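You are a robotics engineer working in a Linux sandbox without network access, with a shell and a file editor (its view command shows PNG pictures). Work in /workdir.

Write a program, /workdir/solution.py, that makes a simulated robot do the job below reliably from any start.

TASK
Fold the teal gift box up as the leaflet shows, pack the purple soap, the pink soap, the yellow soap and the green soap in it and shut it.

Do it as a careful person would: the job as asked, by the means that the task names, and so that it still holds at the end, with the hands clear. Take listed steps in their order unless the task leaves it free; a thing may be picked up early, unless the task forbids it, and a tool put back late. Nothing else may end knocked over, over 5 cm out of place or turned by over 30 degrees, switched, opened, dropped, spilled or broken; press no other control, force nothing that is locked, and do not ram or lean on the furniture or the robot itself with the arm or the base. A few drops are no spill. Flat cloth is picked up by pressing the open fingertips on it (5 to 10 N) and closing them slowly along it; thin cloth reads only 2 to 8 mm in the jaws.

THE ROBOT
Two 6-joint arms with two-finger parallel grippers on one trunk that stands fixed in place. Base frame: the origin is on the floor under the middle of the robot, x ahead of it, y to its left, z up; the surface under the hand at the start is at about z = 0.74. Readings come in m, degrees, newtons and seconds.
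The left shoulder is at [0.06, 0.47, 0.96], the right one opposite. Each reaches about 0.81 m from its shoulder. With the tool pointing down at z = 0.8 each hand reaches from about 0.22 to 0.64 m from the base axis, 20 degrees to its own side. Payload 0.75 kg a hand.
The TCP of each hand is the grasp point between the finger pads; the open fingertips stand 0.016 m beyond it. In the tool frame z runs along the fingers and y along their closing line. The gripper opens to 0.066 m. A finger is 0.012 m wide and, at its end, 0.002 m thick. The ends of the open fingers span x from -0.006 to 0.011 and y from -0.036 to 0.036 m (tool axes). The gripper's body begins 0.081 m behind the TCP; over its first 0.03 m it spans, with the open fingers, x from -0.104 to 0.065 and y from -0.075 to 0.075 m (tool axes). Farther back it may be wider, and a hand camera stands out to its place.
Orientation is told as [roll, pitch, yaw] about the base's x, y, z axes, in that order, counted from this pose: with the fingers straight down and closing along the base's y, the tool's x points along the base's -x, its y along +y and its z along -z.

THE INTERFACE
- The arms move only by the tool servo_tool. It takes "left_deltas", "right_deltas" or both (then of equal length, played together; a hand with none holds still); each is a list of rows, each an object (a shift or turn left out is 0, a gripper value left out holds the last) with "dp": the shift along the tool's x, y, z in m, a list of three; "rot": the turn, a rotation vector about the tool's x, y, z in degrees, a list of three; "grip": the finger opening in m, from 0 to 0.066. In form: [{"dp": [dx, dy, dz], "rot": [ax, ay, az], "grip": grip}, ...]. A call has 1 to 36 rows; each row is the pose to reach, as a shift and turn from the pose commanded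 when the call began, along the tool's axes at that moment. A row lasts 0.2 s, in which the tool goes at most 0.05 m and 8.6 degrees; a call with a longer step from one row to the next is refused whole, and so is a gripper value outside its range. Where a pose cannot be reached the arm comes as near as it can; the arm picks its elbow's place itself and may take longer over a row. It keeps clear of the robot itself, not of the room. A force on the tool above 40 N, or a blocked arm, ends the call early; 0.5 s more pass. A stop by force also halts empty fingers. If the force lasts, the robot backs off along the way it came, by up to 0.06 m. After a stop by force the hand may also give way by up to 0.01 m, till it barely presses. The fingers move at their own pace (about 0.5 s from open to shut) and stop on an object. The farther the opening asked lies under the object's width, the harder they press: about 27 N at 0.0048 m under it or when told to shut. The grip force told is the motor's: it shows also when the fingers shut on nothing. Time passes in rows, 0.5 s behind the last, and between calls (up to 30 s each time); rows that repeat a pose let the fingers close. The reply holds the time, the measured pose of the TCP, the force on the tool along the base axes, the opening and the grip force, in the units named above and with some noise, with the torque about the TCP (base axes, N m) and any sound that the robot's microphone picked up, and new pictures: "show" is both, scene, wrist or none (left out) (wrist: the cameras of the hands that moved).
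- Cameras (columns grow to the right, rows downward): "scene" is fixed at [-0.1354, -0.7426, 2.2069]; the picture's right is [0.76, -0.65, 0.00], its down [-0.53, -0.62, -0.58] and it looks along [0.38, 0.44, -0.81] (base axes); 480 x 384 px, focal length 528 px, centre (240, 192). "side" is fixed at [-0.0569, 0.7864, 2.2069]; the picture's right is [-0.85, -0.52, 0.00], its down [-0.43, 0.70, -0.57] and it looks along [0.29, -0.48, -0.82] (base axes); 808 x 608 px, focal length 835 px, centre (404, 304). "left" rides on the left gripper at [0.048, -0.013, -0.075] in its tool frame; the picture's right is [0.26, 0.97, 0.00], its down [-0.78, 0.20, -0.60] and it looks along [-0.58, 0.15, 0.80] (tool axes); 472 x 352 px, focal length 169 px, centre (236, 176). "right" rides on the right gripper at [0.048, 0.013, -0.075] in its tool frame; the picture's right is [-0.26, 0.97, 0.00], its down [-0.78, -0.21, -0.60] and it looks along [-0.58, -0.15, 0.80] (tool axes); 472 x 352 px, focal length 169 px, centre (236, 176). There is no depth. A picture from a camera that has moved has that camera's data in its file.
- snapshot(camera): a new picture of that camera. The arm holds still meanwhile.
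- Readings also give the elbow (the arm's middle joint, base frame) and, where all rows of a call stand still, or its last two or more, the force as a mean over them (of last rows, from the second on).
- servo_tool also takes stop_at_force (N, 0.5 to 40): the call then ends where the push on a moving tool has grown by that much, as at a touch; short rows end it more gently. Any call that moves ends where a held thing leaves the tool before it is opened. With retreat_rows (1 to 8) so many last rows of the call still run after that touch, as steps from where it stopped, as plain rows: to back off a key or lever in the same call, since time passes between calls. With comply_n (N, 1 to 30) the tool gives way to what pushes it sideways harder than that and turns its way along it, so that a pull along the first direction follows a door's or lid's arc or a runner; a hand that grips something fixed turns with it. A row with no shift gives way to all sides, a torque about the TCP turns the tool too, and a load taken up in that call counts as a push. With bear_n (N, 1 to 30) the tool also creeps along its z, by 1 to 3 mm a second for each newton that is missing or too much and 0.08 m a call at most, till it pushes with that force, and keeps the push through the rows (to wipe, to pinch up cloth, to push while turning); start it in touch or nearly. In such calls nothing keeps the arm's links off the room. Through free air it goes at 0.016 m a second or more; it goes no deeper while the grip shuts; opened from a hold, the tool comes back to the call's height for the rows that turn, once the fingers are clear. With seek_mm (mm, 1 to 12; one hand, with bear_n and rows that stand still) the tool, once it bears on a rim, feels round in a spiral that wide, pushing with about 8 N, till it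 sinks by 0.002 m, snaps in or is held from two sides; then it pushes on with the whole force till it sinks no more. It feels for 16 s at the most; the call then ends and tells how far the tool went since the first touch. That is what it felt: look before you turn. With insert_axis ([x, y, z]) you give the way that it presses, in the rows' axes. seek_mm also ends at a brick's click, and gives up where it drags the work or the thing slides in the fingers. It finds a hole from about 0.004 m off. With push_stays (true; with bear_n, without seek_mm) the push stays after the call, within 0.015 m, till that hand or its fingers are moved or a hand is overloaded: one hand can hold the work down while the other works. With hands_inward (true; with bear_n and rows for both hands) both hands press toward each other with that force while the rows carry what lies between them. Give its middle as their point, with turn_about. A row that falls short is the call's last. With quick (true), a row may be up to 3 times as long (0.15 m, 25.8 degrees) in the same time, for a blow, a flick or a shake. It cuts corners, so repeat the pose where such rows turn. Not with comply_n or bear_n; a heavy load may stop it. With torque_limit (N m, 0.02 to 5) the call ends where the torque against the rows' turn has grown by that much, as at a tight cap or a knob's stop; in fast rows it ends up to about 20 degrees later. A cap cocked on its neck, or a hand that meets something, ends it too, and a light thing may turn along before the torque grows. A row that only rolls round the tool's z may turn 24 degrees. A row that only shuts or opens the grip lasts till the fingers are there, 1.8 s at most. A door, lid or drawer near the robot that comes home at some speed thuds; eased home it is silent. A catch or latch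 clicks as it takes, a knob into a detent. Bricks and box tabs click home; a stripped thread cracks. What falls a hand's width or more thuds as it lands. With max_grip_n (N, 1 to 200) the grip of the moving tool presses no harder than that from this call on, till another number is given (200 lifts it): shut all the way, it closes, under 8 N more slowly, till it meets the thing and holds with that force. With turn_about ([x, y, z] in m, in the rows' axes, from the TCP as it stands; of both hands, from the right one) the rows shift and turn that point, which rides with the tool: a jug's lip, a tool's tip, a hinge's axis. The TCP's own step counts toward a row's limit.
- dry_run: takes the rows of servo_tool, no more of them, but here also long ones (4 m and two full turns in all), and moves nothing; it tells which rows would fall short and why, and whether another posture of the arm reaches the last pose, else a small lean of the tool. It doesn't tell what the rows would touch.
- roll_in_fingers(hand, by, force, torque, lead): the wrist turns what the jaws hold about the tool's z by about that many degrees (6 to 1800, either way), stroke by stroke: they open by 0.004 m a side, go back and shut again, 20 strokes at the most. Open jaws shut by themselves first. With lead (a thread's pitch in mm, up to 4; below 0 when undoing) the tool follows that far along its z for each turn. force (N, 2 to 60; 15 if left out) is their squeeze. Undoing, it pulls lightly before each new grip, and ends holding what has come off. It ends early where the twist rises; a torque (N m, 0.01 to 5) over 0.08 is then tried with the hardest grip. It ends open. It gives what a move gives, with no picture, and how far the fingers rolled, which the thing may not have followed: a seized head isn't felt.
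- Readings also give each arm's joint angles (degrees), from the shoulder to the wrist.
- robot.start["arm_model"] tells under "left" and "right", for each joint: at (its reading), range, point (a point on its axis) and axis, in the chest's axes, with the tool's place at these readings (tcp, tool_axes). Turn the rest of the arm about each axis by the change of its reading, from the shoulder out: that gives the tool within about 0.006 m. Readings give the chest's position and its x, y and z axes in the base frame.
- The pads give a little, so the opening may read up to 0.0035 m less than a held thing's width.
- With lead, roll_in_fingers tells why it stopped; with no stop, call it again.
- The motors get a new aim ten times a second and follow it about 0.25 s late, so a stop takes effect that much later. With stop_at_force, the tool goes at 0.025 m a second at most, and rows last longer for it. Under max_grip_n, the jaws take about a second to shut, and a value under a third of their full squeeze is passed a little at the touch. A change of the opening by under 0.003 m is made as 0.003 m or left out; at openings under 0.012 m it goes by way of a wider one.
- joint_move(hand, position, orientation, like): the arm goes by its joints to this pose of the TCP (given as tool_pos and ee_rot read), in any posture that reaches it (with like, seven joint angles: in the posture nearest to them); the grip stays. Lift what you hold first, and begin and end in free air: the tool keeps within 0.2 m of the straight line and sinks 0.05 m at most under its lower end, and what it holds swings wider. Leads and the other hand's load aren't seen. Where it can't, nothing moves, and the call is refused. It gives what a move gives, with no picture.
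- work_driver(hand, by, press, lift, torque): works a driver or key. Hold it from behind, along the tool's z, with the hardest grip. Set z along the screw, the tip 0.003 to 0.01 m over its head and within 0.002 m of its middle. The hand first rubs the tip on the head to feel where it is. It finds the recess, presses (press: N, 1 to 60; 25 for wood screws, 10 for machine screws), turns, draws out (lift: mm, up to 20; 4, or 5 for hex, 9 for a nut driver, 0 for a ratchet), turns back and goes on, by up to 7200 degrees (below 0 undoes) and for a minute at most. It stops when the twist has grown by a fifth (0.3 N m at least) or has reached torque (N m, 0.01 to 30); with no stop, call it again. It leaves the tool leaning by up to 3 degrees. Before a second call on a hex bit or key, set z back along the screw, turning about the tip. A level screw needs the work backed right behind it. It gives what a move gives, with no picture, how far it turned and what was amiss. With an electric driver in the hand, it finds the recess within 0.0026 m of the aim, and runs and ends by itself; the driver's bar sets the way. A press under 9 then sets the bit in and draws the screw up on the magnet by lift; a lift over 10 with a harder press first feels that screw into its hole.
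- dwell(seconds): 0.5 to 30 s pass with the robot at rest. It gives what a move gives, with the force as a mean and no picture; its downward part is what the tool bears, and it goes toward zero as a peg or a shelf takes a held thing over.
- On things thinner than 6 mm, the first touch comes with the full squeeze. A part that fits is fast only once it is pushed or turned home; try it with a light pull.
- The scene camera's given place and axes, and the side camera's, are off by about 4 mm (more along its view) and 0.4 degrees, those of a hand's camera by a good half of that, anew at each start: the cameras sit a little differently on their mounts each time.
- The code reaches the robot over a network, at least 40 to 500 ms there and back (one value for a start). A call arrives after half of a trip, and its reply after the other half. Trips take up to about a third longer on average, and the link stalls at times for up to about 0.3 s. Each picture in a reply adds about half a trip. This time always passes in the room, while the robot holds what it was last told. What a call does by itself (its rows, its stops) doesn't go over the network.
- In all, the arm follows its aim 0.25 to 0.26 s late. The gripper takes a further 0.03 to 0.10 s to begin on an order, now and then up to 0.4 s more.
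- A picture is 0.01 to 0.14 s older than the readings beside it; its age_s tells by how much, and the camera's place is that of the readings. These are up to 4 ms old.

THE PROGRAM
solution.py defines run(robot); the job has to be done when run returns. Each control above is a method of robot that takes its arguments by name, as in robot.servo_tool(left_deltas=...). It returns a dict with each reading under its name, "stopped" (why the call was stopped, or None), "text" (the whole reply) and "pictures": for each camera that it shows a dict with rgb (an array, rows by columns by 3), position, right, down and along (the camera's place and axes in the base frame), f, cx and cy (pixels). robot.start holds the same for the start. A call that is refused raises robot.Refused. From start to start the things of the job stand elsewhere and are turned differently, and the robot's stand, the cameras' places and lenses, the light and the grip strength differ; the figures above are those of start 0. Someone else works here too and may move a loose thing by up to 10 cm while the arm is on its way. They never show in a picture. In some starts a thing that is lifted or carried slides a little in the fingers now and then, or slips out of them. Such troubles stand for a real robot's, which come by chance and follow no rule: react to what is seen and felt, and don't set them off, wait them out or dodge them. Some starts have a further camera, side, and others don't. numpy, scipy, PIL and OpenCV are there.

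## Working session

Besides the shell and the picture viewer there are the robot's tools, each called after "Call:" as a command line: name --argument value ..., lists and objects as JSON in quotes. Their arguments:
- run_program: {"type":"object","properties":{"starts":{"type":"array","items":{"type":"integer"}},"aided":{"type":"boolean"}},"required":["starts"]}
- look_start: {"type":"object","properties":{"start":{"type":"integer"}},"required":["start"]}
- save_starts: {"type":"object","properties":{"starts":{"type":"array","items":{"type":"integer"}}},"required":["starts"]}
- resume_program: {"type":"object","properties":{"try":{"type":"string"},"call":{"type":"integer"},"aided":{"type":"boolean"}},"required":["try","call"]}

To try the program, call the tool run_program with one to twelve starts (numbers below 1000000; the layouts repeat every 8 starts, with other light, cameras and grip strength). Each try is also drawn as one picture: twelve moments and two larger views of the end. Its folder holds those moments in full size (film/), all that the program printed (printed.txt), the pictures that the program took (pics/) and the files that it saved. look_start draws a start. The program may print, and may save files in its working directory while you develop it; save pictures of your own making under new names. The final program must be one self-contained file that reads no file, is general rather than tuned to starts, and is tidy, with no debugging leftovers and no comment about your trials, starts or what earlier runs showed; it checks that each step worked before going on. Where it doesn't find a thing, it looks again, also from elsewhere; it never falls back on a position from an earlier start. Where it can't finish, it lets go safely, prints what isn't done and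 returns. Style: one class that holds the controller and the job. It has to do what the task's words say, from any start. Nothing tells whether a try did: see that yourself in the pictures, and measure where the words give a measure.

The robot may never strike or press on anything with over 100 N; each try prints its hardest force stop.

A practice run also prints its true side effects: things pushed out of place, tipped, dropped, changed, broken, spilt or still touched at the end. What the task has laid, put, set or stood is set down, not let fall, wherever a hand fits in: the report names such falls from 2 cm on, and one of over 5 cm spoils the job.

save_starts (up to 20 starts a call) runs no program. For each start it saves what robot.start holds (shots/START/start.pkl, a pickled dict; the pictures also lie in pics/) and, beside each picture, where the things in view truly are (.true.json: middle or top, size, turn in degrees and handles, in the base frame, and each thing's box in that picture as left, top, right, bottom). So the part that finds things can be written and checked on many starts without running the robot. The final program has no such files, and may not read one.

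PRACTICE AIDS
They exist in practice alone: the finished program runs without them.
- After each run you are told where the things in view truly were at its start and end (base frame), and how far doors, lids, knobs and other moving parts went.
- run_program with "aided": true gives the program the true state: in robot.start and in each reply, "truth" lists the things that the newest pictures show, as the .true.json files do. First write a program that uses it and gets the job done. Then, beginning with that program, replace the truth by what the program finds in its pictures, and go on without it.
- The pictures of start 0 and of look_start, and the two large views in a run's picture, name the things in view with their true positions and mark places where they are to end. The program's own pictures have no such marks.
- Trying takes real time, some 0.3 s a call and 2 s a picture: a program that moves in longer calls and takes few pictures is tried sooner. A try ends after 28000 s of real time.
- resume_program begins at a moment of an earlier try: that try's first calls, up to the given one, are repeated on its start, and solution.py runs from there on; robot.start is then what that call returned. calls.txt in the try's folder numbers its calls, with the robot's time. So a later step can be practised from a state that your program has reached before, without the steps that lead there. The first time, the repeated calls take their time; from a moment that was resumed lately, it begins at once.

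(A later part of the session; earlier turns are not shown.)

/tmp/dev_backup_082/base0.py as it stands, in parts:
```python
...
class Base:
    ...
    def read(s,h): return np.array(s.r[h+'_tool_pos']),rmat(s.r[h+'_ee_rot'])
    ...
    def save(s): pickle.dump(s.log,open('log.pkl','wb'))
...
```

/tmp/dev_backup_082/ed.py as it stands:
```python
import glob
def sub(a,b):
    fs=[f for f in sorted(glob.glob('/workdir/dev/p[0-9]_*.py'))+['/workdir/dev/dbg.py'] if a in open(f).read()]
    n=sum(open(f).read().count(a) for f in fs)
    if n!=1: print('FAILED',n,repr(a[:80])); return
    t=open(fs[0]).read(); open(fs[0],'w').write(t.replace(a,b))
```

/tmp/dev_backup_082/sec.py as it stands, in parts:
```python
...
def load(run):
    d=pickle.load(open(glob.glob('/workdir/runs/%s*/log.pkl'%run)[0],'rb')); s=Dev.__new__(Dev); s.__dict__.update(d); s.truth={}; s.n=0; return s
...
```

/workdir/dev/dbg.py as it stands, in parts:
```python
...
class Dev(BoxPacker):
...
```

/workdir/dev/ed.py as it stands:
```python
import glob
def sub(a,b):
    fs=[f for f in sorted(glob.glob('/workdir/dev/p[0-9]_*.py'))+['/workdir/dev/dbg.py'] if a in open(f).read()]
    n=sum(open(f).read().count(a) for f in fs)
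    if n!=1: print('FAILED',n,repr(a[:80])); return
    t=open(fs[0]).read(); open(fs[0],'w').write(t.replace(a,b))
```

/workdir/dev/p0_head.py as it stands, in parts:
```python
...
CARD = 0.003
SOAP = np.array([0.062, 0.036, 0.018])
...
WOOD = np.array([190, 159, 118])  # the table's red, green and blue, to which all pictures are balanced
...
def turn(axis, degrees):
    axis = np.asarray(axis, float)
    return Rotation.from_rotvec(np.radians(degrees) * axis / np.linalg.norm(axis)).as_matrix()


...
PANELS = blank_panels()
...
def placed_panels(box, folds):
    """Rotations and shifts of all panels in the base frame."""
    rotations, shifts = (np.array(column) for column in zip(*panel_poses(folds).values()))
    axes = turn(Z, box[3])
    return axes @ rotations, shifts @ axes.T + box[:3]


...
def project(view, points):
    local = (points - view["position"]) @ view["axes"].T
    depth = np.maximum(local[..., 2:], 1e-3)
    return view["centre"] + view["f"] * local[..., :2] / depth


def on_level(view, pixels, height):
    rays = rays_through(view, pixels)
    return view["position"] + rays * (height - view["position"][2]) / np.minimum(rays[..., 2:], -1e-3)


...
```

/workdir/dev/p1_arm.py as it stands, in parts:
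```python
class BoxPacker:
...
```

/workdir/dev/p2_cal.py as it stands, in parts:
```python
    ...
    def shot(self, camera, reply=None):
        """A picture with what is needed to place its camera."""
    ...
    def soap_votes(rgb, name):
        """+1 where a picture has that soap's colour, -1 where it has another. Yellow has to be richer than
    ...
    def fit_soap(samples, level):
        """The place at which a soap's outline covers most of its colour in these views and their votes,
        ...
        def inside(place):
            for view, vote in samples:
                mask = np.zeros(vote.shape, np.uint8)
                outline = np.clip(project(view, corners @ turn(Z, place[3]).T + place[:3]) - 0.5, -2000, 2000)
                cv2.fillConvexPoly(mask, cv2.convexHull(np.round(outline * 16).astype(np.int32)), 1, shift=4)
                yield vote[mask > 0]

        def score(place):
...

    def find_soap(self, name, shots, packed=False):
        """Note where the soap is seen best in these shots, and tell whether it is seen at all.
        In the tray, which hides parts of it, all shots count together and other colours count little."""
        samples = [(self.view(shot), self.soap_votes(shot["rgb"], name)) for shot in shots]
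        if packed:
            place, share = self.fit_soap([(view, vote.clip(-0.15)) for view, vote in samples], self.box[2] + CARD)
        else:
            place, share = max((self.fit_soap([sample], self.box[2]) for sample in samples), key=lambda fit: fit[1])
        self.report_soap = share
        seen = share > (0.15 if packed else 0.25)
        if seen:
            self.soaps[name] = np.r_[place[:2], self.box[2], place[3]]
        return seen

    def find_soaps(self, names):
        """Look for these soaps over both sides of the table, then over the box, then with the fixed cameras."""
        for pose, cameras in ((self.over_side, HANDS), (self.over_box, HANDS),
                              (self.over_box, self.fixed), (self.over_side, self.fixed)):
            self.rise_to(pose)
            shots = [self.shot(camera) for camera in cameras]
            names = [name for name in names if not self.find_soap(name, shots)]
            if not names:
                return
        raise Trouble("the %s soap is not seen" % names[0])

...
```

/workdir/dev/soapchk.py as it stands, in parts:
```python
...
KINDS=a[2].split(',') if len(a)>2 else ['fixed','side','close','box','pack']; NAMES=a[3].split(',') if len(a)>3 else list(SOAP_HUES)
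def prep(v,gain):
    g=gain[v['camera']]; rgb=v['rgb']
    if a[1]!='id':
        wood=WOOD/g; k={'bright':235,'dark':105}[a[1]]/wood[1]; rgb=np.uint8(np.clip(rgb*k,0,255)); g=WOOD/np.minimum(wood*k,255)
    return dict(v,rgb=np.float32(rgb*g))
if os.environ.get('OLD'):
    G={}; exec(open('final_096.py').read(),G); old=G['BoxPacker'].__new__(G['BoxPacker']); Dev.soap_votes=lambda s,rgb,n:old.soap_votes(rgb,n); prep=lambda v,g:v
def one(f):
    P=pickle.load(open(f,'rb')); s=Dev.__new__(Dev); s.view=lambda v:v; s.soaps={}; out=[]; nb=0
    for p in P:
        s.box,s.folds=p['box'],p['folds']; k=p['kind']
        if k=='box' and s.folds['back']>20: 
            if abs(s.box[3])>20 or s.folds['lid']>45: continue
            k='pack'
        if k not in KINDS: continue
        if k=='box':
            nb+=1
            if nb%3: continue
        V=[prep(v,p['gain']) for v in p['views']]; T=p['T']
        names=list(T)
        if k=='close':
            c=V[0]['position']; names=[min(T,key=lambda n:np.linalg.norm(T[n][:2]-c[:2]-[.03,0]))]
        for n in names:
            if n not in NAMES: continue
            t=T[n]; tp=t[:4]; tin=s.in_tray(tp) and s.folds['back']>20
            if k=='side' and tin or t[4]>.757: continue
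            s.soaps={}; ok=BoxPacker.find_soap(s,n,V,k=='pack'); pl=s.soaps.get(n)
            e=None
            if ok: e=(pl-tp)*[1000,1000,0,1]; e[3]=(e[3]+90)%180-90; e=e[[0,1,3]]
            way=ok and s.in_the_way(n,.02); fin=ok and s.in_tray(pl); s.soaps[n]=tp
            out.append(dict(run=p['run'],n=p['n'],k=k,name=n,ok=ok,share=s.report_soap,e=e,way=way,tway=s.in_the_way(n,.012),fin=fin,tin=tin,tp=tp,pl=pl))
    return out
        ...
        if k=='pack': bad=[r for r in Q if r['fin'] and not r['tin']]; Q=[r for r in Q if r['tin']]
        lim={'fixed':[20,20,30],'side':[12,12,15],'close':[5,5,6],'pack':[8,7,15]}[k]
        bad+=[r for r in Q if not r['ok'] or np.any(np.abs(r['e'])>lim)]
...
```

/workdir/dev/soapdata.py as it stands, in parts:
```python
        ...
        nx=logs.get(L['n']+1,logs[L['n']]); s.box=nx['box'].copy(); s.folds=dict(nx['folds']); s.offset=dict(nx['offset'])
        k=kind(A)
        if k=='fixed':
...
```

```bash
cd /workdir/dev; cat > soapv.py <<'E'
# soapv.py RUN:N:NAME:VIEW ... : picture, votes, true (red) and fitted (white) outline
import sys; a=sys.argv; sys.argv=['x']; __name__='lg'; exec(open('/workdir/dev/sec.py').read())
corners = SOAP * [[x, y, z] for x in (-0.5, 0.5) for y in (-0.5, 0.5) for z in (0, 1)]; tiles=[]
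for w in a[1:]:
    run,n,name,*iv=w.split(':'); p=[p for p in pickle.load(open('/tmp/sd_%s.pkl'%run,'rb')) if p['n']==int(n)][0]
    s=Dev.__new__(Dev); s.view=lambda v:v; s.soaps={}; s.box,s.folds=p['box'],p['folds']
    V=[dict(v,rgb=np.float32(v['rgb']*p['gain'][v['camera']])) for v in p['views']]; pk=p['kind']=='box' and s.folds['back']>20; BoxPacker.find_soap(s,name,V,pk); t=p['T'][name][:4].copy(); t[2]+=CARD*pk
    for v in (V if not iv else [V[int(iv[0])]]):
        c=project(v,t[:3]); K=3; M=np.float32([[K,0,130-K*c[0]],[0,K,130-K*c[1]]]); vote=s.soap_votes(v['rgb'],name)
        row=[]
        for im in(np.uint8(v['rgb'].clip(0,255)),np.uint8(np.dstack([vote<0,vote>0,vote==1])*[90,160,120])):
            im=cv2.warpAffine(im,M,(260,260),flags=cv2.INTER_NEAREST)
            for pl,col in((t,(255,0,0)),(s.soaps.get(name),(255,255,255))):
                if pl is not None:
                    pl=np.r_[pl[:2],t[2],pl[3]]; o=(project(v,corners@turn(Z,pl[3]).T+pl[:3])-.5)*K+M[:,2]; cv2.polylines(im,[cv2.convexHull(np.int32(o.round()))],True,col)
            row.append(im)
        tiles.append(np.hstack(row))
tiles+=[tiles[0]*0]*(len(tiles)%2); Image.fromarray(np.vstack([np.hstack(tiles[i:i+2]) for i in range(0,len(tiles),2)])).save('/tmp/v.png')
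E
python3 soapv.py 080_start13:388:yellow 080_start15:393:purple 080_start15:355:yellow:1 082_start22:14:purple:0 080_start12:340:purple 080_start9:40:green
```

```text
(no output)
```

View /tmp/v.png

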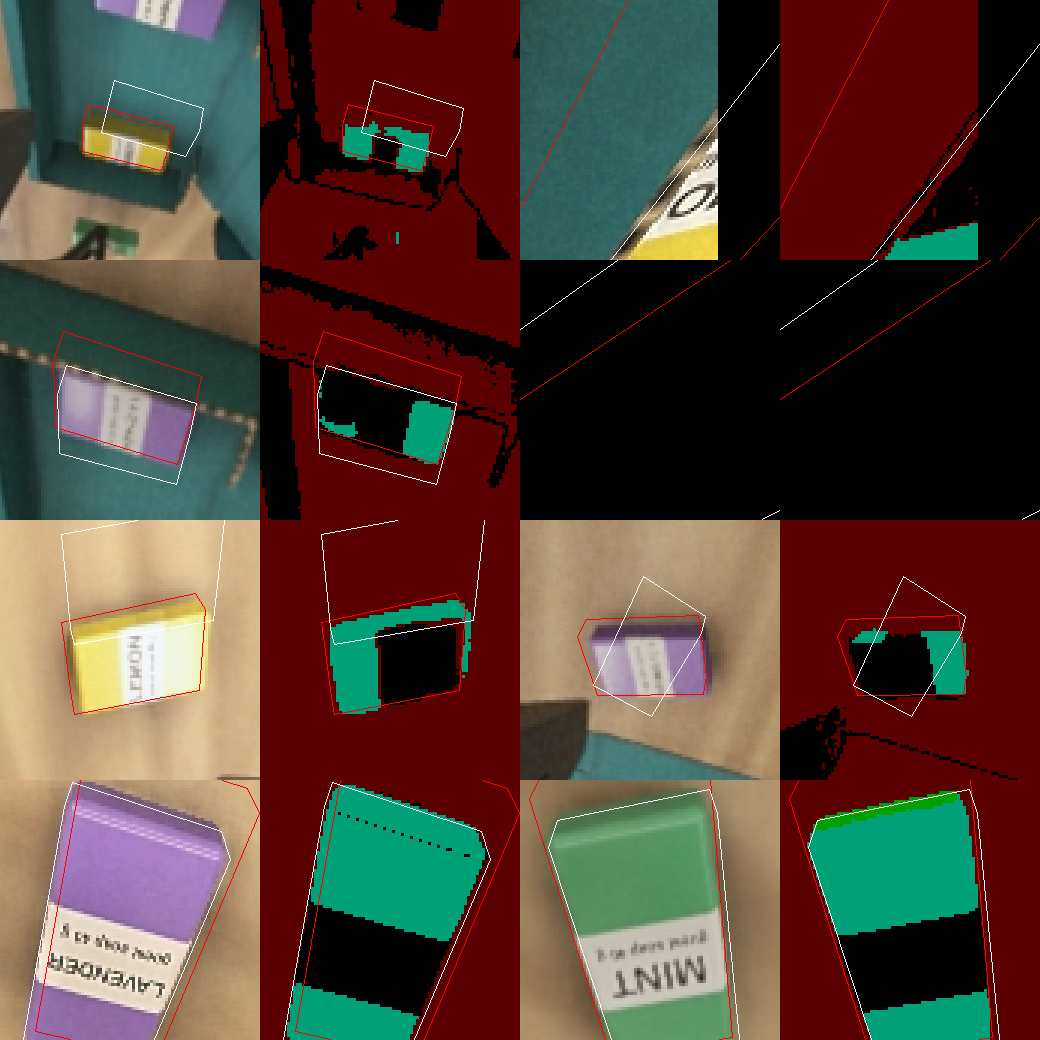

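```bash
cd /workdir; for r in 097_start44 097_start39 090_start34 086_start32; do echo == $r; sed -n '/== ck 7/,/== ck 8/p' runs/$r/out.txt | grep -E 'filled|yellow|purple|pink|green' | cut -c1-130; done
```

```text
== 097_start44
345 filled {}
347 purple 0.62 [0.4395 0.315  0.7394 6.75  ] err [ 7 -1  0]
363 purple 0.58 [ 0.359   0.026   0.7395 -1.125 ] err [ 0  2 -2]
367 filled {0.0245: 'purple'}
369 pink 0.65 [  0.5545   0.306    0.7395 -13.5   ] err [ 5 -3  0]
383 purple 0.57 [0.3585 0.026  0.7395 0.    ] err [ 0  2 -1]
383 pink 0.01 [  0.5545   0.306    0.7395 -13.5   ] 
387 filled {0.0245: 'purple'}
389 pink 0.66 [  0.5505   0.304    0.7395 -14.25  ] err [ 5 -3 -1]
405 purple 0.58 [0.359  0.03   0.7395 2.25  ] err [ 1  2 -1]
405 pink 0.42 [ 0.357   0.075   0.7395 -3.    ] err [ 2 -4 -3]
409 filled {0.0245: 'purple', 0.073: 'pink'}
411 yellow 0.66 [ 0.495  -0.248   0.7395  0.    ] err [-2 -1 -1]
427 purple 0.54 [0.358  0.031  0.7395 0.    ] err [ 0  1 -2]
427 pink 0.40 [ 0.356   0.0775  0.7395 -3.    ] err [ 1 -2 -3]
427 yellow 0.62 [ 0.354  -0.016   0.7395  0.    ] err [ 0  2 -1]
431 filled {0.0245: 'purple', -0.0245: 'yellow', 0.073: 'pink'}
433 green 0.63 [ 0.598  -0.271   0.7395 36.    ] err [-4  0  0]
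449 purple 0.54 [0.359  0.031  0.7396 2.25  ] err [1 1 0]
449 pink 0.39 [ 0.355   0.0758  0.7396 -4.5   ] err [ 0 -4 -4]
449 yellow 0.55 [ 0.353  -0.0175  0.7396  0.    ] err [-1  0 -1]
449 green 0.29 [ 0.3545 -0.0635  0.7396  0.    ] err [ 0  2 -1]
449 filled {0.0245: 'purple', -0.0245: 'yellow', 0.073: 'pink', -0.073: 'green'}
== 097_start39
387 filled {}
389 purple 0.62 [0.432  0.249  0.7408 0.    ] err [4 2 1]
403 purple 0.45 [ 0.371   0.2158  0.7408 -3.    ] err [ 0 -4 -5]
406 purple 0.36 [ 0.3713  0.2335  0.7408 -1.875 ] err [ 0 14 -4]
407 filled {}
409 purple 0.61 [0.3735 0.2225 0.7408 1.5   ] err [2 3 0]
425 purple 0.56 [0.354  0.023  0.7408 0.    ] err [ 1 -1 -1]
429 filled {0.0245: 'purple'}
431 pink 0.42 [  0.615    0.185    0.7408 -36.75  ] err [ 3 -6 -5]
pack soap: the pink soap lies too near the lid
450 pink 0.68 [  0.615    0.188    0.7409 -33.    ] err [ 3 -3 -1]
472 purple 0.56 [0.353  0.019  0.7409 0.    ] err [-1 -1 -1]
472 pink 0.00 [  0.615    0.188    0.7409 -33.    ] 
476 filled {0.0245: 'purple'}
478 pink 0.67 [0.552  0.2495 0.7409 0.    ] err [ 3 -2 -1]
494 purple 0.61 [0.353  0.0235 0.7409 0.    ] err [0 1 0]
494 pink 0.38 [0.35   0.0675 0.7409 0.    ] err [ 1 -3 -1]
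498 filled {0.0245: 'purple', 0.073: 'pink'}
500 yellow 0.00 [  0.3525  -0.392    0.7409 -74.625 ] 
pack soap: the yellow soap is not where it was
510 purple 0.59 [0.354  0.023  0.7409 0.75  ] err [1 1 1]
510 pink 0.38 [0.351  0.0665 0.7409 0.    ] err [ 2 -4 -1]
510 yellow 0.48 [ 0.365  -0.3055  0.7409 39.    ] err [ -8 -30  44]
514 filled {0.0245: 'purple', 0.073: 'pink'}
516 yellow 0.68 [ 0.3725 -0.278   0.7409 -3.75  ] err [-1 -2  1]
518 yellow 0.67 [ 0.373  -0.2775  0.7409 -4.5   ] err [ 0 -2  0]
534 purple 0.47 [0.353  0.022  0.7409 0.    ] err [0 0 0]
534 pink 0.38 [0.35   0.067  0.7409 1.5   ] err [ 1 -3  0]
534 yellow 0.62 [ 0.345  -0.025   0.7409  6.    ] err [1 2 5]
538 filled {0.0245: 'purple', -0.0245: 'yellow', 0.073: 'pink'}
540 green 0.62 [ 0.5505 -0.2505  0.7409  0.    ] err [ 0 -2  0]
556 purple 0.45 [0.3525 0.021  0.741  0.    ] err [-1  0  0]
556 pink 0.38 [0.35  0.066 0.741 1.5  ] err [ 1 -3  0]
556 yellow 0.51 [ 0.345 -0.027  0.741  0.   ] err [1 0 0]
556 green 0.29 [ 0.3465 -0.074   0.741  -1.5   ] err [-1  0 -2]
556 filled {0.0245: 'purple', -0.0245: 'yellow', 0.073: 'pink', -0.073: 'green'}
== 090_start34
382 purple 0.64 [  0.427    0.2535   0.7396 -35.25  ] err [ 1 -2 -1]
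395 purple 0.60 [0.3573 0.0773 0.7396 0.    ] err [2 1 0]
395 in box purple [-0.0007  0.0011]
397 pink 0.67 [ 0.5885  0.2705  0.7396 25.5   ] err [ 2 -1  0]
410 pink 0.60 [ 0.3575  0.0308  0.7396 -3.    ] err [ 0  1 -2]
410 in box pink [0.001  0.0032]
412 yellow 0.66 [ 0.3145 -0.2515  0.7396 -0.75  ] err [ 3  1 -1]
425 yellow 0.62 [ 0.354  -0.0732  0.7397 -6.75  ] err [ 0  2 -7]
425 in box yellow [-0.0004  0.0023]
427 green 0.63 [ 0.477  -0.249   0.7397  0.    ] err [1 0 1]
440 green 0.56 [ 0.355  -0.026   0.7397  0.    ] err [0 1 0]
440 in box green [0.0013 0.0013]
== 086_start32
351 purple 0.63 [ 0.401   0.272   0.7406 43.5   ] err [1 1 0]
364 purple 0.59 [0.3475 0.075  0.7407 0.    ] err [-2 -1  0]
364 in box purple [-0.0004 -0.0005]
366 pink 0.68 [0.5525 0.2455 0.7407 0.    ] err [ 1 -1  0]
379 pink 0.59 [0.3505 0.028  0.7407 1.5   ] err [0 0 2]
379 in box pink [0.0018 0.001 ]
381 yellow 0.65 [ 0.392  -0.284   0.7407 22.5   ] err [ 1 -1  0]
394 yellow 0.63 [ 0.3459 -0.0735  0.7407  0.    ] err [0 2 1]
394 in box yellow [-0.002  0.002]
396 green 0.62 [ 0.51   -0.2507  0.7407  0.    ] err [ 1 -2  0]
409 green 0.54 [ 0.3465 -0.026   0.7407  0.    ] err [0 2 0]
409 in box green [-0.0007  0.0012]
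```

```bash
cd /workdir/dev; cp p2_cal.py old/p2_098a.py; python3 - <<'E'
from ed import sub
old=open('p2_cal.py').read(); i=old.index('    def find_soap('); j=old.index('    def find_soaps(')
sub(old[i:j],'''    def find_soap(self, name, shots, packed=False):
        """Note where the soap is seen in these shots, and tell whether it is seen at all."""
        samples = [(self.view(shot), self.soap_votes(shot["rgb"], name)) for shot in shots]
        for view, vote in samples:
            for rotation, shift, (parent, *_, outline) in zip(*placed_panels(self.box, self.folds), PANELS.values()):
                if parent:  # a wall may hide the soap
                    vote[(vote < 0) & silhouette(view, outline @ rotation.T[:2] + shift)] = 0
        place, share = self.fit_soap(samples, self.box[2] + CARD * packed)
        self.report_soap = share
        seen = share > (0.15 if packed else 0.25)
        if seen:
            self.soaps[name] = np.r_[place[:2], self.box[2], place[3]]
        return seen

''')
sub('''            for view, vote in samples:
                mask = np.zeros(vote.shape, np.uint8)
                outline = np.clip(project(view, corners @ turn(Z, place[3]).T + place[:3]) - 0.5, -2000, 2000)
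                cv2.fillConvexPoly(mask, cv2.convexHull(np.round(outline * 16).astype(np.int32)), 1, shift=4)
                yield vote[mask > 0]
''','''            return [vote[silhouette(view, corners @ turn(Z, place[3]).T + place[:3])] for view, vote in samples]
''')
sub('''def on_level(''','''def silhouette(view, corners):
    """Which pixels show the convex body that has these corners."""
    mask = np.zeros(view["rgb"].shape[:2], np.uint8)
    outline = np.clip(project(view, corners) - 0.5, -2000, 2000)
    cv2.fillConvexPoly(mask, cv2.convexHull(np.round(outline * 16).astype(np.int32)), 1, shift=4)
    return mask > 0


def on_level(''')
E
time python3 soapchk.py id
```

```text
fixed purple 22 med [3.6 1.4 2.1] p90 [10.5  7.1  8. ] share p5 0.35
fixed pink 22 med [ 3.3  1.9 -0.8] p90 [9.2 9.  5. ] share p5 0.56
fixed yellow 21 med [5.3 0.4 0.2] p90 [12.4 10.6  7. ] share p5 0.55
fixed green 21 med [6.3 1.5 1. ] p90 [11.6  9.6  9. ] share p5 0.38
fixed bad 2
    fixed 080_start12 3 yellow 0.16 MISSED true [  0.51  -0.17 -22.  ]
    fixed 080_start12 3 green 0.19 MISSED true [ 0.6  -0.27 36.  ]
side purple 99 med [ 0.8 -5.5  0.2] p90 [ 6.2 10.1  5. ] share p5 0.33
side pink 104 med [ 2.  -4.  -0.4] p90 [6.4 7.3 5.3] share p5 0.56
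side yellow 106 med [ 0.1  1.1 -0.2] p90 [4.3 3.1 3.2] share p5 0.43
side green 108 med [0.4 2.9 2.9] p90 [6.1 7.6 9.1] share p5 0.39
side bad 7
    side 080_start15 14 purple 0.42 [  5. -14.   0.] true [ 0.44  0.2  15.  ]
    side 080_start9 14 green 0.33 [ 7. 12.  4.] true [ 0.54 -0.21 41.  ]
    side 082_start21 25 green 0.30 [  1.  15. -80.] true [ 0.58 -0.2   5.  ]
    side 082_start23 14 purple 0.46 [  4. -13.  -3.] true [ 0.44  0.2  15.  ]
    side 097_start39 14 purple 0.39 [  3. -16.   0.] true [ 0.44  0.2  15.  ]
    side 097_start39 406 purple 0.32 [ -1. -12.  -1.] true [0.37 0.22 2.  ]
    side 097_start42 14 yellow 0.45 [  2.   4. -20.] true [  0.3   -0.19 -40.  ]
close purple 27 med [3.8 0.3 0. ] p90 [6.4 1.8 2. ] share p5 0.6
close pink 33 med [ 2.3 -2.   0. ] p90 [5.  4.9 1.8] share p5 0.66
close yellow 38 med [ 1.2 -0.7  0. ] p90 [5.2 2.7 1.6] share p5 0.63
close green 42 med [2.2 0.  0.2] p90 [5.4 4.2 2. ] share p5 0.57
close bad 28
    close 080_start11 40 green 0.58 [ 5.  1. -1.] true [ 0.41 -0.23 32.  ]
    close 080_start12 340 purple 0.62 [ 9. -1. -1.] true [0.43 0.32 7.  ]
    close 080_start12 370 pink 0.66 [ 7. -4. -1.] true [  0.55   0.31 -13.  ]
    close 080_start13 368 purple 0.62 [ 5. -2. -2.] true [ 0.39  0.3  -8.  ]
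    close 080_start13 398 pink 0.66 [ 3. -5. -1.] true [ 0.58  0.27 24.  ]
    close 080_start13 415 pink 0.66 [ 3. -5.  0.] true [ 0.56  0.26 24.  ]
    close 080_start14 16 purple 0.63 [5. 1. 0.] true [ 0.37  0.23 18.  ]
    close 080_start14 340 purple 0.63 [ 7.  1. -0.] true [0.36 0.25 2.  ]
    close 080_start14 370 pink 0.67 [ 5. -4. -2.] true [ 0.55  0.27 24.  ]
    close 080_start9 27 yellow 0.49 [ 8. -2. -2.] true [  0.33  -0.3  -12.  ]
    close 080_start9 29 yellow 0.68 [ 7. -1.  0.] true [  0.33  -0.3  -12.  ]
    close 080_start9 40 green 0.60 [5. 6. 1.] true [ 0.54 -0.21 41.  ]
box 560 false 0 truly in the way 0 caught 0
pack purple 135 med [ 0.4  1.2 -1.5] p90 [3.2 8.2 9.9] share p5 0.2
pack pink 83 med [ 0.2  0.5 -3. ] p90 [ 2.   5.6 11.7] share p5 0.37
pack yellow 80 med [ 1.3 -9.1 10.9] p90 [12.6 14.1 87.6] share p5 0.22
pack green 29 med [-0.2  0.  -0.5] p90 [1.3 2.  3. ] share p5 0.3
pack bad 96
    pack 080_start10 401 yellow 0.42 [  4. -18.  21.] true [ 0.35 -0.07  0.  ]
    pack 080_start10 416 purple 0.51 [ -3.   9. -50.] true [0.36 0.08 0.  ]
    pack 080_start10 416 yellow 0.47 [  4. -16.  20.] true [ 0.35 -0.07  0.  ]
    pack 080_start10 423 purple 0.17 [  5.   9. -70.] true [0.36 0.08 0.  ]
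    pack 080_start10 423 yellow 0.44 [-1. -9. 39.] true [ 0.35 -0.07  0.  ]
    pack 080_start10 431 yellow 0.33 [  1. -16.  14.] true [ 0.35 -0.07  1.  ]
    pack 080_start10 446 purple 0.35 [ -1.   8. -53.] true [ 0.36  0.08 -1.  ]
    pack 080_start10 446 yellow 0.35 [  4. -16.  17.] true [ 0.35 -0.07  1.  ]
    pack 080_start11 378 yellow 0.61 [ 2. -8. 11.] true [ 0.35 -0.08  0.  ]
    pack 080_start11 406 yellow 0.59 [ 1. -9.  9.] true [ 0.35 -0.07  0.  ]
    pack 080_start11 413 yellow 0.57 [ 6. -8. 14.] true [ 0.35 -0.07  0.  ]
    pack 080_start11 421 purple 0.58 [-2.  8. -2.] true [ 0.35  0.07 -1.  ]
real	1m11.703s
user	2m13.338s
sys	0m0.612s
```

```bash
cd /workdir/dev; for w in -0.03 -0.1 -0.25; do sed -i -E "s/(rotation.T\[:2\] \+ shift\)\] = )[-0-9.]+/\1$w/" p2_cal.py; echo == $w; python3 soapchk.py id pack | head -8; done
```

```text
== -0.03
pack purple 135 med [ 0.4  1.  -1.2] p90 [2.9 6.7 8.4] share p5 0.2
pack pink 83 med [ 0.2 -0.3 -3. ] p90 [ 1.9  5.5 10.3] share p5 0.37
pack yellow 79 med [ 1.4 -8.7  6. ] p90 [12.9 12.7 88. ] share p5 0.22
pack green 29 med [-0.2  0.  -0.5] p90 [1.3 2.  3. ] share p5 0.3
pack bad 82
    pack 080_start10 401 yellow 0.42 [  4. -18.  21.] true [ 0.35 -0.07  0.  ]
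    pack 080_start10 416 purple 0.51 [ -3.   9. -52.] true [0.36 0.08 0.  ]
    pack 080_start10 416 yellow 0.47 [  4. -14.  18.] true [ 0.35 -0.07  0.  ]
== -0.1
pack purple 135 med [ 0.4  0.2 -1. ] p90 [2.5 3.5 4. ] share p5 0.21
pack pink 83 med [ 0.2 -0.5 -3. ] p90 [1.9 4.6 8.2] share p5 0.37
pack yellow 80 med [ 1.4 -6.7  3. ] p90 [14.5 15.1 87.6] share p5 0.21
pack green 29 med [-0.2  0.  -0.5] p90 [1.3 2.  3. ] share p5 0.3
pack bad 67
    pack 080_start10 401 yellow 0.41 [  4. -16.  18.] true [ 0.35 -0.07  0.  ]
    pack 080_start10 416 yellow 0.47 [  4. -14.  18.] true [ 0.35 -0.07  0.  ]
    pack 080_start10 423 purple 0.18 [12. 11. 87.] true [0.36 0.08 0.  ]
== -0.25
pack purple 135 med [ 0.4 -0.3 -0.5] p90 [2.4 2.6 3. ] share p5 0.22
pack pink 83 med [ 0.4 -1.5 -1.5] p90 [1.8 4.4 5.8] share p5 0.38
pack yellow 80 med [ 0.6 -0.7  1. ] p90 [13.2 24.1 54.8] share p5 0.22
pack green 29 med [-0.2  0.2 -0.5] p90 [1.3 2.  3. ] share p5 0.3
pack bad 33
    pack 080_start10 423 yellow 0.52 [ 4. 30. -6.] true [ 0.35 -0.07  0.  ]
    pack 080_start10 431 yellow 0.29 [-1. -6. 53.] true [ 0.35 -0.07  1.  ]
    pack 080_start11 413 yellow 0.45 [15. 30. -2.] true [ 0.35 -0.07  0.  ]
```

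```bash
cd /workdir/dev; sed -i -E "s/(rotation.T\[:2\] \+ shift\)\] = )[-0-9.]+/\1-0.03/" p2_cal.py; sed -i 's/K=3;/K=int(os.environ.get("K",3));/; s/^import sys; a=/import sys,os; a=/' soapv.py; K=1 python3 soapv.py 080_start10:401:yellow 080_start10:416:purple 080_start10:423:yellow 080_start11:406:yellow
```

```text
(no output)
```

View /tmp/v.png

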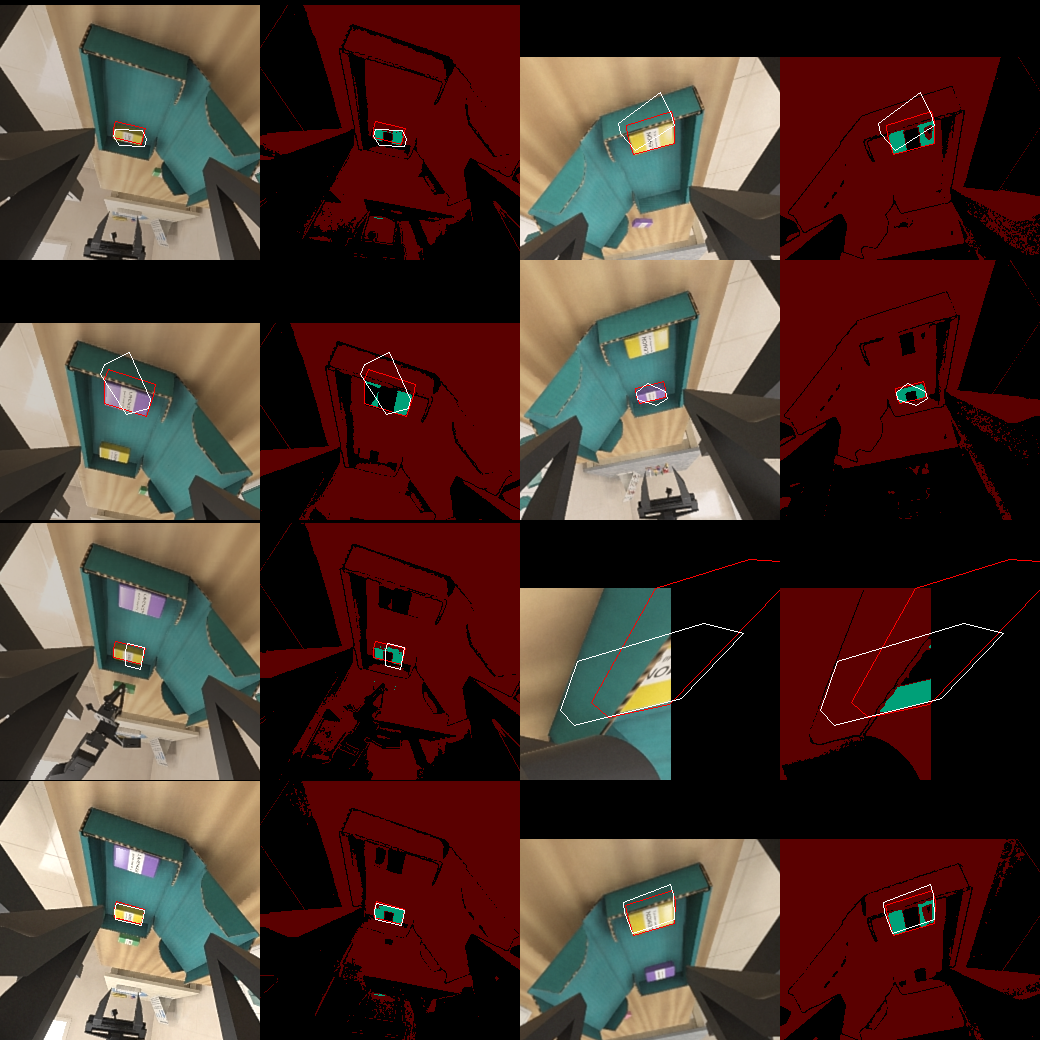

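```bash
cd /workdir/dev; sed -i "s/        k=kind(A)$/        k=kind(A)\n        if pair and kind(B)!=k: continue/" soapdata.py; python3 soapdata.py $(cd ../runs; ls -d 080_* 082_* 086_* 090_* 097_*) >/dev/null; python3 - <<'E'
from ed import sub
sub('own &= (saturation > np.interp(hue, [38, 48], [0.55, 0.35])) & (value > 0.5)','own &= (saturation > 0.52) & (value > 0.5) | (hue > 44) & (value > 0.95)')
E
echo OLD; OLD=1 python3 soapchk.py id pack | head -5
for w in -0.1 -0.25 -0.5; do sed -i -E "s/(rotation.T\[:2\] \+ shift\)\] = )[-0-9.]+/\1$w/" p2_cal.py; echo == $w; python3 soapchk.py id pack | head -8; done
```

```text
OLD
pack purple 99 med [ 0.3  0.6 -0.5] p90 [2.2 4.1 4. ] share p5 0.36
pack pink 56 med [ 0.4  1.  -2. ] p90 [ 1.8  5.6 11.8] share p5 0.41
pack yellow 60 med [ 0.8 -2.   0.6] p90 [2.4 4.2 4.7] share p5 0.38
pack green 29 med [ 0.4 -0.2 -0.5] p90 [1.6 2.5 2.9] share p5 0.3
pack bad 15
== -0.1
pack purple 99 med [ 0.2  0.7 -1. ] p90 [2.2 3.1 3.8] share p5 0.35
pack pink 56 med [ 0.2  0.7 -2.1] p90 [1.8 3.5 5.7] share p5 0.38
pack yellow 60 med [ 0.8 -1.1  0.8] p90 [2.3 3.  2.2] share p5 0.34
pack green 29 med [-0.2  0.  -0.5] p90 [1.3 2.  3. ] share p5 0.3
pack bad 8
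    pack 080_start10 446 purple 0.35 [  1.   5. -48.] true [ 0.36  0.08 -1.  ]
    pack 082_start22 433 purple 0.35 [  1.   7. -48.] true [ 0.35  0.08 -1.  ]
    pack 082_start24 434 purple 0.39 [ -4.   6. -43.] true [ 0.35  0.08 -2.  ]
== -0.25
pack purple 99 med [ 0.3  0.1 -0.5] p90 [2.2 2.3 2.5] share p5 0.36
pack pink 56 med [ 0.3  0.2 -1. ] p90 [1.6 3.5 4.5] share p5 0.38
pack yellow 60 med [ 0.8 -1.   0.6] p90 [2.5 2.5 2.6] share p5 0.34
pack green 29 med [-0.2  0.2 -0.5] p90 [1.3 2.  3. ] share p5 0.3
pack bad 0
== -0.5
pack purple 99 med [-0.2 -0.5 -0.2] p90 [2.2 2.5 3. ] share p5 0.35
pack pink 56 med [ 0.3  0.2 -1. ] p90 [1.8 6.2 4.5] share p5 0.34
pack yellow 60 med [1.  0.  0.2] p90 [2.4 3.2 3.1] share p5 0.34
pack green 29 med [-0.2  0.2 -0.2] p90 [1.4 2.  3. ] share p5 0.3
pack bad 5
    pack 097_start39 510 pink 0.34 [ 2. -9. -1.] true [0.35 0.07 1.  ]
    pack 097_start39 532 pink 0.34 [ 2. -8. -1.] true [0.35 0.07 1.  ]
    pack 097_start39 534 pink 0.34 [ 2. -7.  0.] true [0.35 0.07 1.  ]
```

```bash
cd /workdir/dev; sed -i -E "s/(rotation.T\[:2\] \+ shift\)\] = )[-0-9.]+/\1-0.25/" p2_cal.py; sed -i "s/'close':\[5,5,6\]/'close':[10,7,6]/" soapchk.py; for m in id bright dark; do echo "=== $m"; python3 soapchk.py $m | grep -E 'bad|^    |^box' ; done
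```

```text
=== id
fixed bad 2
    fixed 080_start12 3 yellow 0.14 MISSED true [  0.51  -0.17 -22.  ]
    fixed 080_start12 3 green 0.19 MISSED true [ 0.6  -0.27 36.  ]
side bad 9
    side 080_start15 14 purple 0.42 [  5. -14.   0.] true [ 0.44  0.2  15.  ]
    side 080_start9 14 green 0.33 [ 7. 12.  4.] true [ 0.54 -0.21 41.  ]
    side 082_start21 25 green 0.30 [  1.  15. -80.] true [ 0.58 -0.2   5.  ]
    side 082_start21 36 yellow 0.54 [  0. 619. -86.] true [ 0.31 -0.25  0.  ]
    side 082_start23 14 purple 0.47 [  4. -12.   1.] true [ 0.44  0.2  15.  ]
    side 097_start39 14 purple 0.39 [  3. -16.   0.] true [ 0.44  0.2  15.  ]
    side 097_start39 38 yellow 0.57 [ 15. 597. -85.] true [ 0.37 -0.28 -5.  ]
    side 097_start39 406 purple 0.32 [ -1. -12.  -1.] true [0.37 0.22 2.  ]
    side 097_start42 14 yellow 0.50 [ -5.  -1. -17.] true [  0.3   -0.19 -40.  ]
close bad 3
    close 090_start37 399 green 0.49 [ -6. -14.   2.] true [ 0.59 -0.16  5.  ]
    close 097_start39 431 pink 0.41 [ 3. -8. -7.] true [  0.61   0.19 -32.  ]
    close 097_start39 500 yellow 0.00 MISSED true [ 0.37 -0.28 -5.  ]
box 460 false 2 truly in the way 0 caught 0
    box 097_start39 155 yellow 0.72 [162. 453.  80.] true [ 0.37 -0.28 -5.  ]
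    box 097_start39 341 yellow 0.28 [209. 333. -34.] true [ 0.37 -0.28 -5.  ]
pack bad 0
=== bright
fixed bad 17
    fixed 080_start12 3 yellow 0.10 MISSED true [  0.51  -0.17 -22.  ]
    fixed 080_start12 3 green 0.14 MISSED true [ 0.6  -0.27 36.  ]
    fixed 080_start16 3 pink 0.29 [-405. -392.   54.] true [ 0.6   0.18 30.  ]
    fixed 080_start16 3 green 0.24 MISSED true [  0.5   -0.23 -17.  ]
    fixed 080_start9 3 purple 0.27 [  7. -11.  32.] true [0.3  0.28 5.  ]
    fixed 080_start9 3 pink 0.17 MISSED true [ 0.57  0.21 -4.  ]
    fixed 082_start17 3 purple 0.10 MISSED true [0.3  0.29 5.  ]
    fixed 082_start17 3 green 0.26 [ 17. -14.  82.] true [ 0.54 -0.21 41.  ]
    fixed 082_start18 3 pink 0.40 [ 100. -565.  -85.] true [ 0.59  0.27 25.  ]
    fixed 082_start21 3 purple 0.07 MISSED true [ 0.39  0.3  -8.  ]
    fixed 082_start21 3 pink 0.30 [-177.   38.  -32.] true [ 0.58  0.27 24.  ]
    fixed 082_start22 3 purple 0.20 MISSED true [ 0.37  0.23 18.  ]
side bad 133
    side 080_start10 25 purple 0.10 MISSED true [  0.43   0.25 -34.  ]
    side 080_start10 36 purple 0.18 MISSED true [  0.43   0.25 -34.  ]
    side 080_start11 14 purple 0.21 MISSED true [ 0.33  0.29 24.  ]
    side 080_start11 27 purple 0.06 MISSED true [ 0.33  0.29 24.  ]
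    side 080_start11 27 pink 0.39 [-179.    0.   70.] true [  0.5    0.29 -44.  ]
    side 080_start11 27 green 0.17 MISSED true [ 0.41 -0.23 32.  ]
    side 080_start11 38 purple 0.06 MISSED true [ 0.33  0.29 24.  ]
    side 080_start11 38 yellow 0.00 MISSED true [ 0.31 -0.25  1.  ]
    side 080_start11 38 green 0.34 [ 5.  7. 16.] true [ 0.41 -0.23 32.  ]
    side 080_start11 49 purple 0.11 MISSED true [ 0.33  0.29 24.  ]
    side 080_start11 49 green 0.21 MISSED true [ 0.4  -0.25 -1.  ]
    side 080_start11 362 purple 0.07 MISSED true [ 0.33  0.29 24.  ]
close bad 5
    close 080_start12 340 purple 0.42 [21. -1. -5.] true [0.43 0.32 7.  ]
    close 082_start23 16 purple 0.22 MISSED true [ 0.44  0.2  15.  ]
    close 090_start37 399 green 0.42 [ -8. -11.  16.] true [ 0.59 -0.16  5.  ]
    close 097_start39 431 pink 0.42 [ 3. -8. -7.] true [  0.61   0.19 -32.  ]
    close 097_start39 500 yellow 0.00 MISSED true [ 0.37 -0.28 -5.  ]
box 460 false 12 truly in the way 0 caught 0
    box 080_start11 247 pink 0.59 [163. -61.  -5.] true [  0.5    0.29 -44.  ]
    box 080_start16 161 yellow 0.53 [220. 493.  50.] true [ 0.39 -0.28 22.  ]
    box 090_start37 66 pink 0.83 [ 68. -61. -20.] true [ 0.58  0.27 24.  ]
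    box 090_start37 115 pink 0.74 [ 74. -71. -20.] true [ 0.58  0.27 24.  ]
    box 090_start37 156 pink 0.67 [ 78. -70. -25.] true [ 0.58  0.27 24.  ]
    box 090_start37 236 pink 0.82 [ 68. -69. -30.] true [ 0.58  0.27 24.  ]
    box 090_start37 314 pink 0.72 [ 69. -75. -46.] true [ 0.58  0.27 24.  ]
    box 097_start44 56 pink 0.43 [ 105. -114.  -71.] true [  0.55   0.31 -13.  ]
    box 097_start44 105 pink 0.49 [108. -99.  -0.] true [  0.55   0.31 -13.  ]
    box 097_start44 150 pink 0.51 [ 114. -112.    5.] true [  0.55   0.31 -13.  ]
    box 097_start44 227 pink 0.45 [ 110. -128.   -8.] true [  0.55   0.31 -13.  ]
    box 097_start44 305 pink 0.59 [  99. -118.   -2.] true [  0.55   0.31 -13.  ]
pack bad 53
    pack 080_start10 416 purple 0.39 [12. 10. 89.] true [0.36 0.08 0.  ]
    pack 080_start10 416 yellow 0.49 [ 2. -9. 15.] true [ 0.35 -0.07  0.  ]
    pack 080_start10 431 purple 0.30 [12. 10. 88.] true [0.36 0.08 0.  ]
    pack 080_start10 431 yellow 0.21 [ 11. -11.  89.] true [ 0.35 -0.07  1.  ]
    pack 080_start10 446 purple 0.21 [ 13.   9. -88.] true [ 0.36  0.08 -1.  ]
    pack 080_start10 446 yellow 0.23 [ 12. -11. -88.] true [ 0.35 -0.07  1.  ]
    pack 080_start11 393 purple 0.64 [-2.  8.  1.] true [ 0.35  0.07 -1.  ]
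    pack 080_start11 393 yellow 0.38 [ 13. -10. -87.] true [ 0.35 -0.07  0.  ]
    pack 080_start11 406 purple 0.63 [-1.  7. -0.] true [ 0.35  0.07 -1.  ]
    pack 080_start11 406 yellow 0.38 [ 13. -10. -86.] true [ 0.35 -0.07  0.  ]
    pack 080_start11 421 yellow 0.22 [ 14. -10. -90.] true [ 0.35 -0.07  0.  ]
    pack 080_start11 436 yellow 0.22 [ 13.  -9. -87.] true [ 0.35 -0.07  0.  ]
=== dark
fixed bad 3
    fixed 080_start12 3 yellow 0.14 MISSED true [  0.51  -0.17 -22.  ]
    fixed 080_start12 3 green 0.20 MISSED true [ 0.6  -0.27 36.  ]
    fixed 080_start9 3 pink 0.55 [ 12. -21.   7.] true [ 0.57  0.21 -4.  ]
side bad 8
    side 080_start15 14 purple 0.44 [  6. -13.   3.] true [ 0.44  0.2  15.  ]
    side 080_start9 14 green 0.33 [ 7. 12.  4.] true [ 0.54 -0.21 41.  ]
    side 082_start21 25 green 0.30 [  1.  15. -80.] true [ 0.58 -0.2   5.  ]
    side 082_start21 36 yellow 0.53 [ -0. 619. -87.] true [ 0.31 -0.25  0.  ]
    side 097_start39 14 purple 0.40 [  4. -14.   3.] true [ 0.44  0.2  15.  ]
    side 097_start39 38 yellow 0.57 [ 13. 594.  78.] true [ 0.37 -0.28 -5.  ]
    side 097_start39 406 purple 0.31 [ -1. -12.  -1.] true [0.37 0.22 2.  ]
    side 097_start42 14 yellow 0.51 [ -2.  -6. -16.] true [  0.3   -0.19 -40.  ]
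close bad 3
    close 090_start37 399 green 0.49 [ -6. -15.   2.] true [ 0.59 -0.16  5.  ]
    close 097_start39 431 pink 0.42 [ 3. -8. -7.] true [  0.61   0.19 -32.  ]
    close 097_start39 500 yellow 0.00 MISSED true [ 0.37 -0.28 -5.  ]
box 460 false 2 truly in the way 0 caught 0
    box 097_start39 155 yellow 0.73 [160. 453.  78.] true [ 0.37 -0.28 -5.  ]
    box 097_start39 341 yellow 0.30 [209. 334. -34.] true [ 0.37 -0.28 -5.  ]
pack bad 0
```

```bash
cd /workdir/dev; cat expo.py; python3 - <<'E'
t=open('soapv.py').read()
t=t.replace("V=[dict(v,rgb=np.float32(v['rgb']*p['gain'][v['camera']])) for v in p['views']]","V=[prep(v,p['gain']) for v in p['views']]")
t=t.replace("for w in a[1:]:","""def prep(v,gain):
    g=gain[v['camera']]; rgb=v['rgb']
    if os.environ.get('G'):
        wood=WOOD/g; k=int(os.environ['G'])/wood[1]; rgb=np.uint8(np.clip(rgb*k,0,255)); g=WOOD/np.minimum(wood*k,255)
    return dict(v,rgb=np.float32(rgb*g),raw=rgb)
for w in a[1:]:""").replace("np.uint8(v['rgb'].clip(0,255))","v['raw']")
open('soapv.py','w').write(t)
E
G=235 K=2 python3 soapv.py 080_start10:25:purple:0 080_start11:27:pink:0 080_start11:27:green:1 080_start11:38:yellow:1 080_start12:340:purple 082_start23:16:purple 080_start11:393:yellow
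```

```text
import glob,re
exec(open('/workdir/solution.py').read())
fs={}
for f in sorted(glob.glob('/workdir/runs/0[789]*/pics/000_left.png')): 
    k=int(re.search(r'start(\d+)',f).group(1))
    if 'resum' not in f and k not in fs: fs[k]=f
for f in glob.glob('/workdir/shots/*/pics/000_left.png'): fs[int(f.split('/')[3])]=f
R=[]
for k,f in sorted(fs.items()):
    for h in HANDS:
        im=cv2.imread(f.replace('left',h))[...,::-1]; t,w=BoxPacker.colours(im); W=np.median(im[w>.08],0); T=np.median(im[t>.06],0)
        g=im.astype(np.float32).mean(2); patch=g[300:345,5:50]; noise=(patch-cv2.blur(patch,(3,3))).std()
        R.append((k,h[0],W,T,np.median(patch),noise))
def show(r): print(r[0],r[1],'wood',r[2].astype(int),'teal',r[3].astype(int),'finger',int(r[4]),'noise %.1f'%r[5])
print(len(R),'pct green',np.percentile([r[2][1] for r in R],[0,2,5,10,25,50,75,90,95,98,100]))
for key,name in((lambda r:r[2][1],'bright'),(lambda r:r[3][1]/r[3][2],'teal g/b'),(lambda r:r[2][2]/r[2][1],'wood b/g'),(lambda r:r[2][0]/r[2][1],'wood r/g'),(lambda r:r[5],'noise')):
    S=sorted(R,key=key); print(name); n=7 if name=='bright' else 3; [show(r) for r in S[:n]+S[-n:]]
[show(r) for r in R if r[0] in(42,44,39)]
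```

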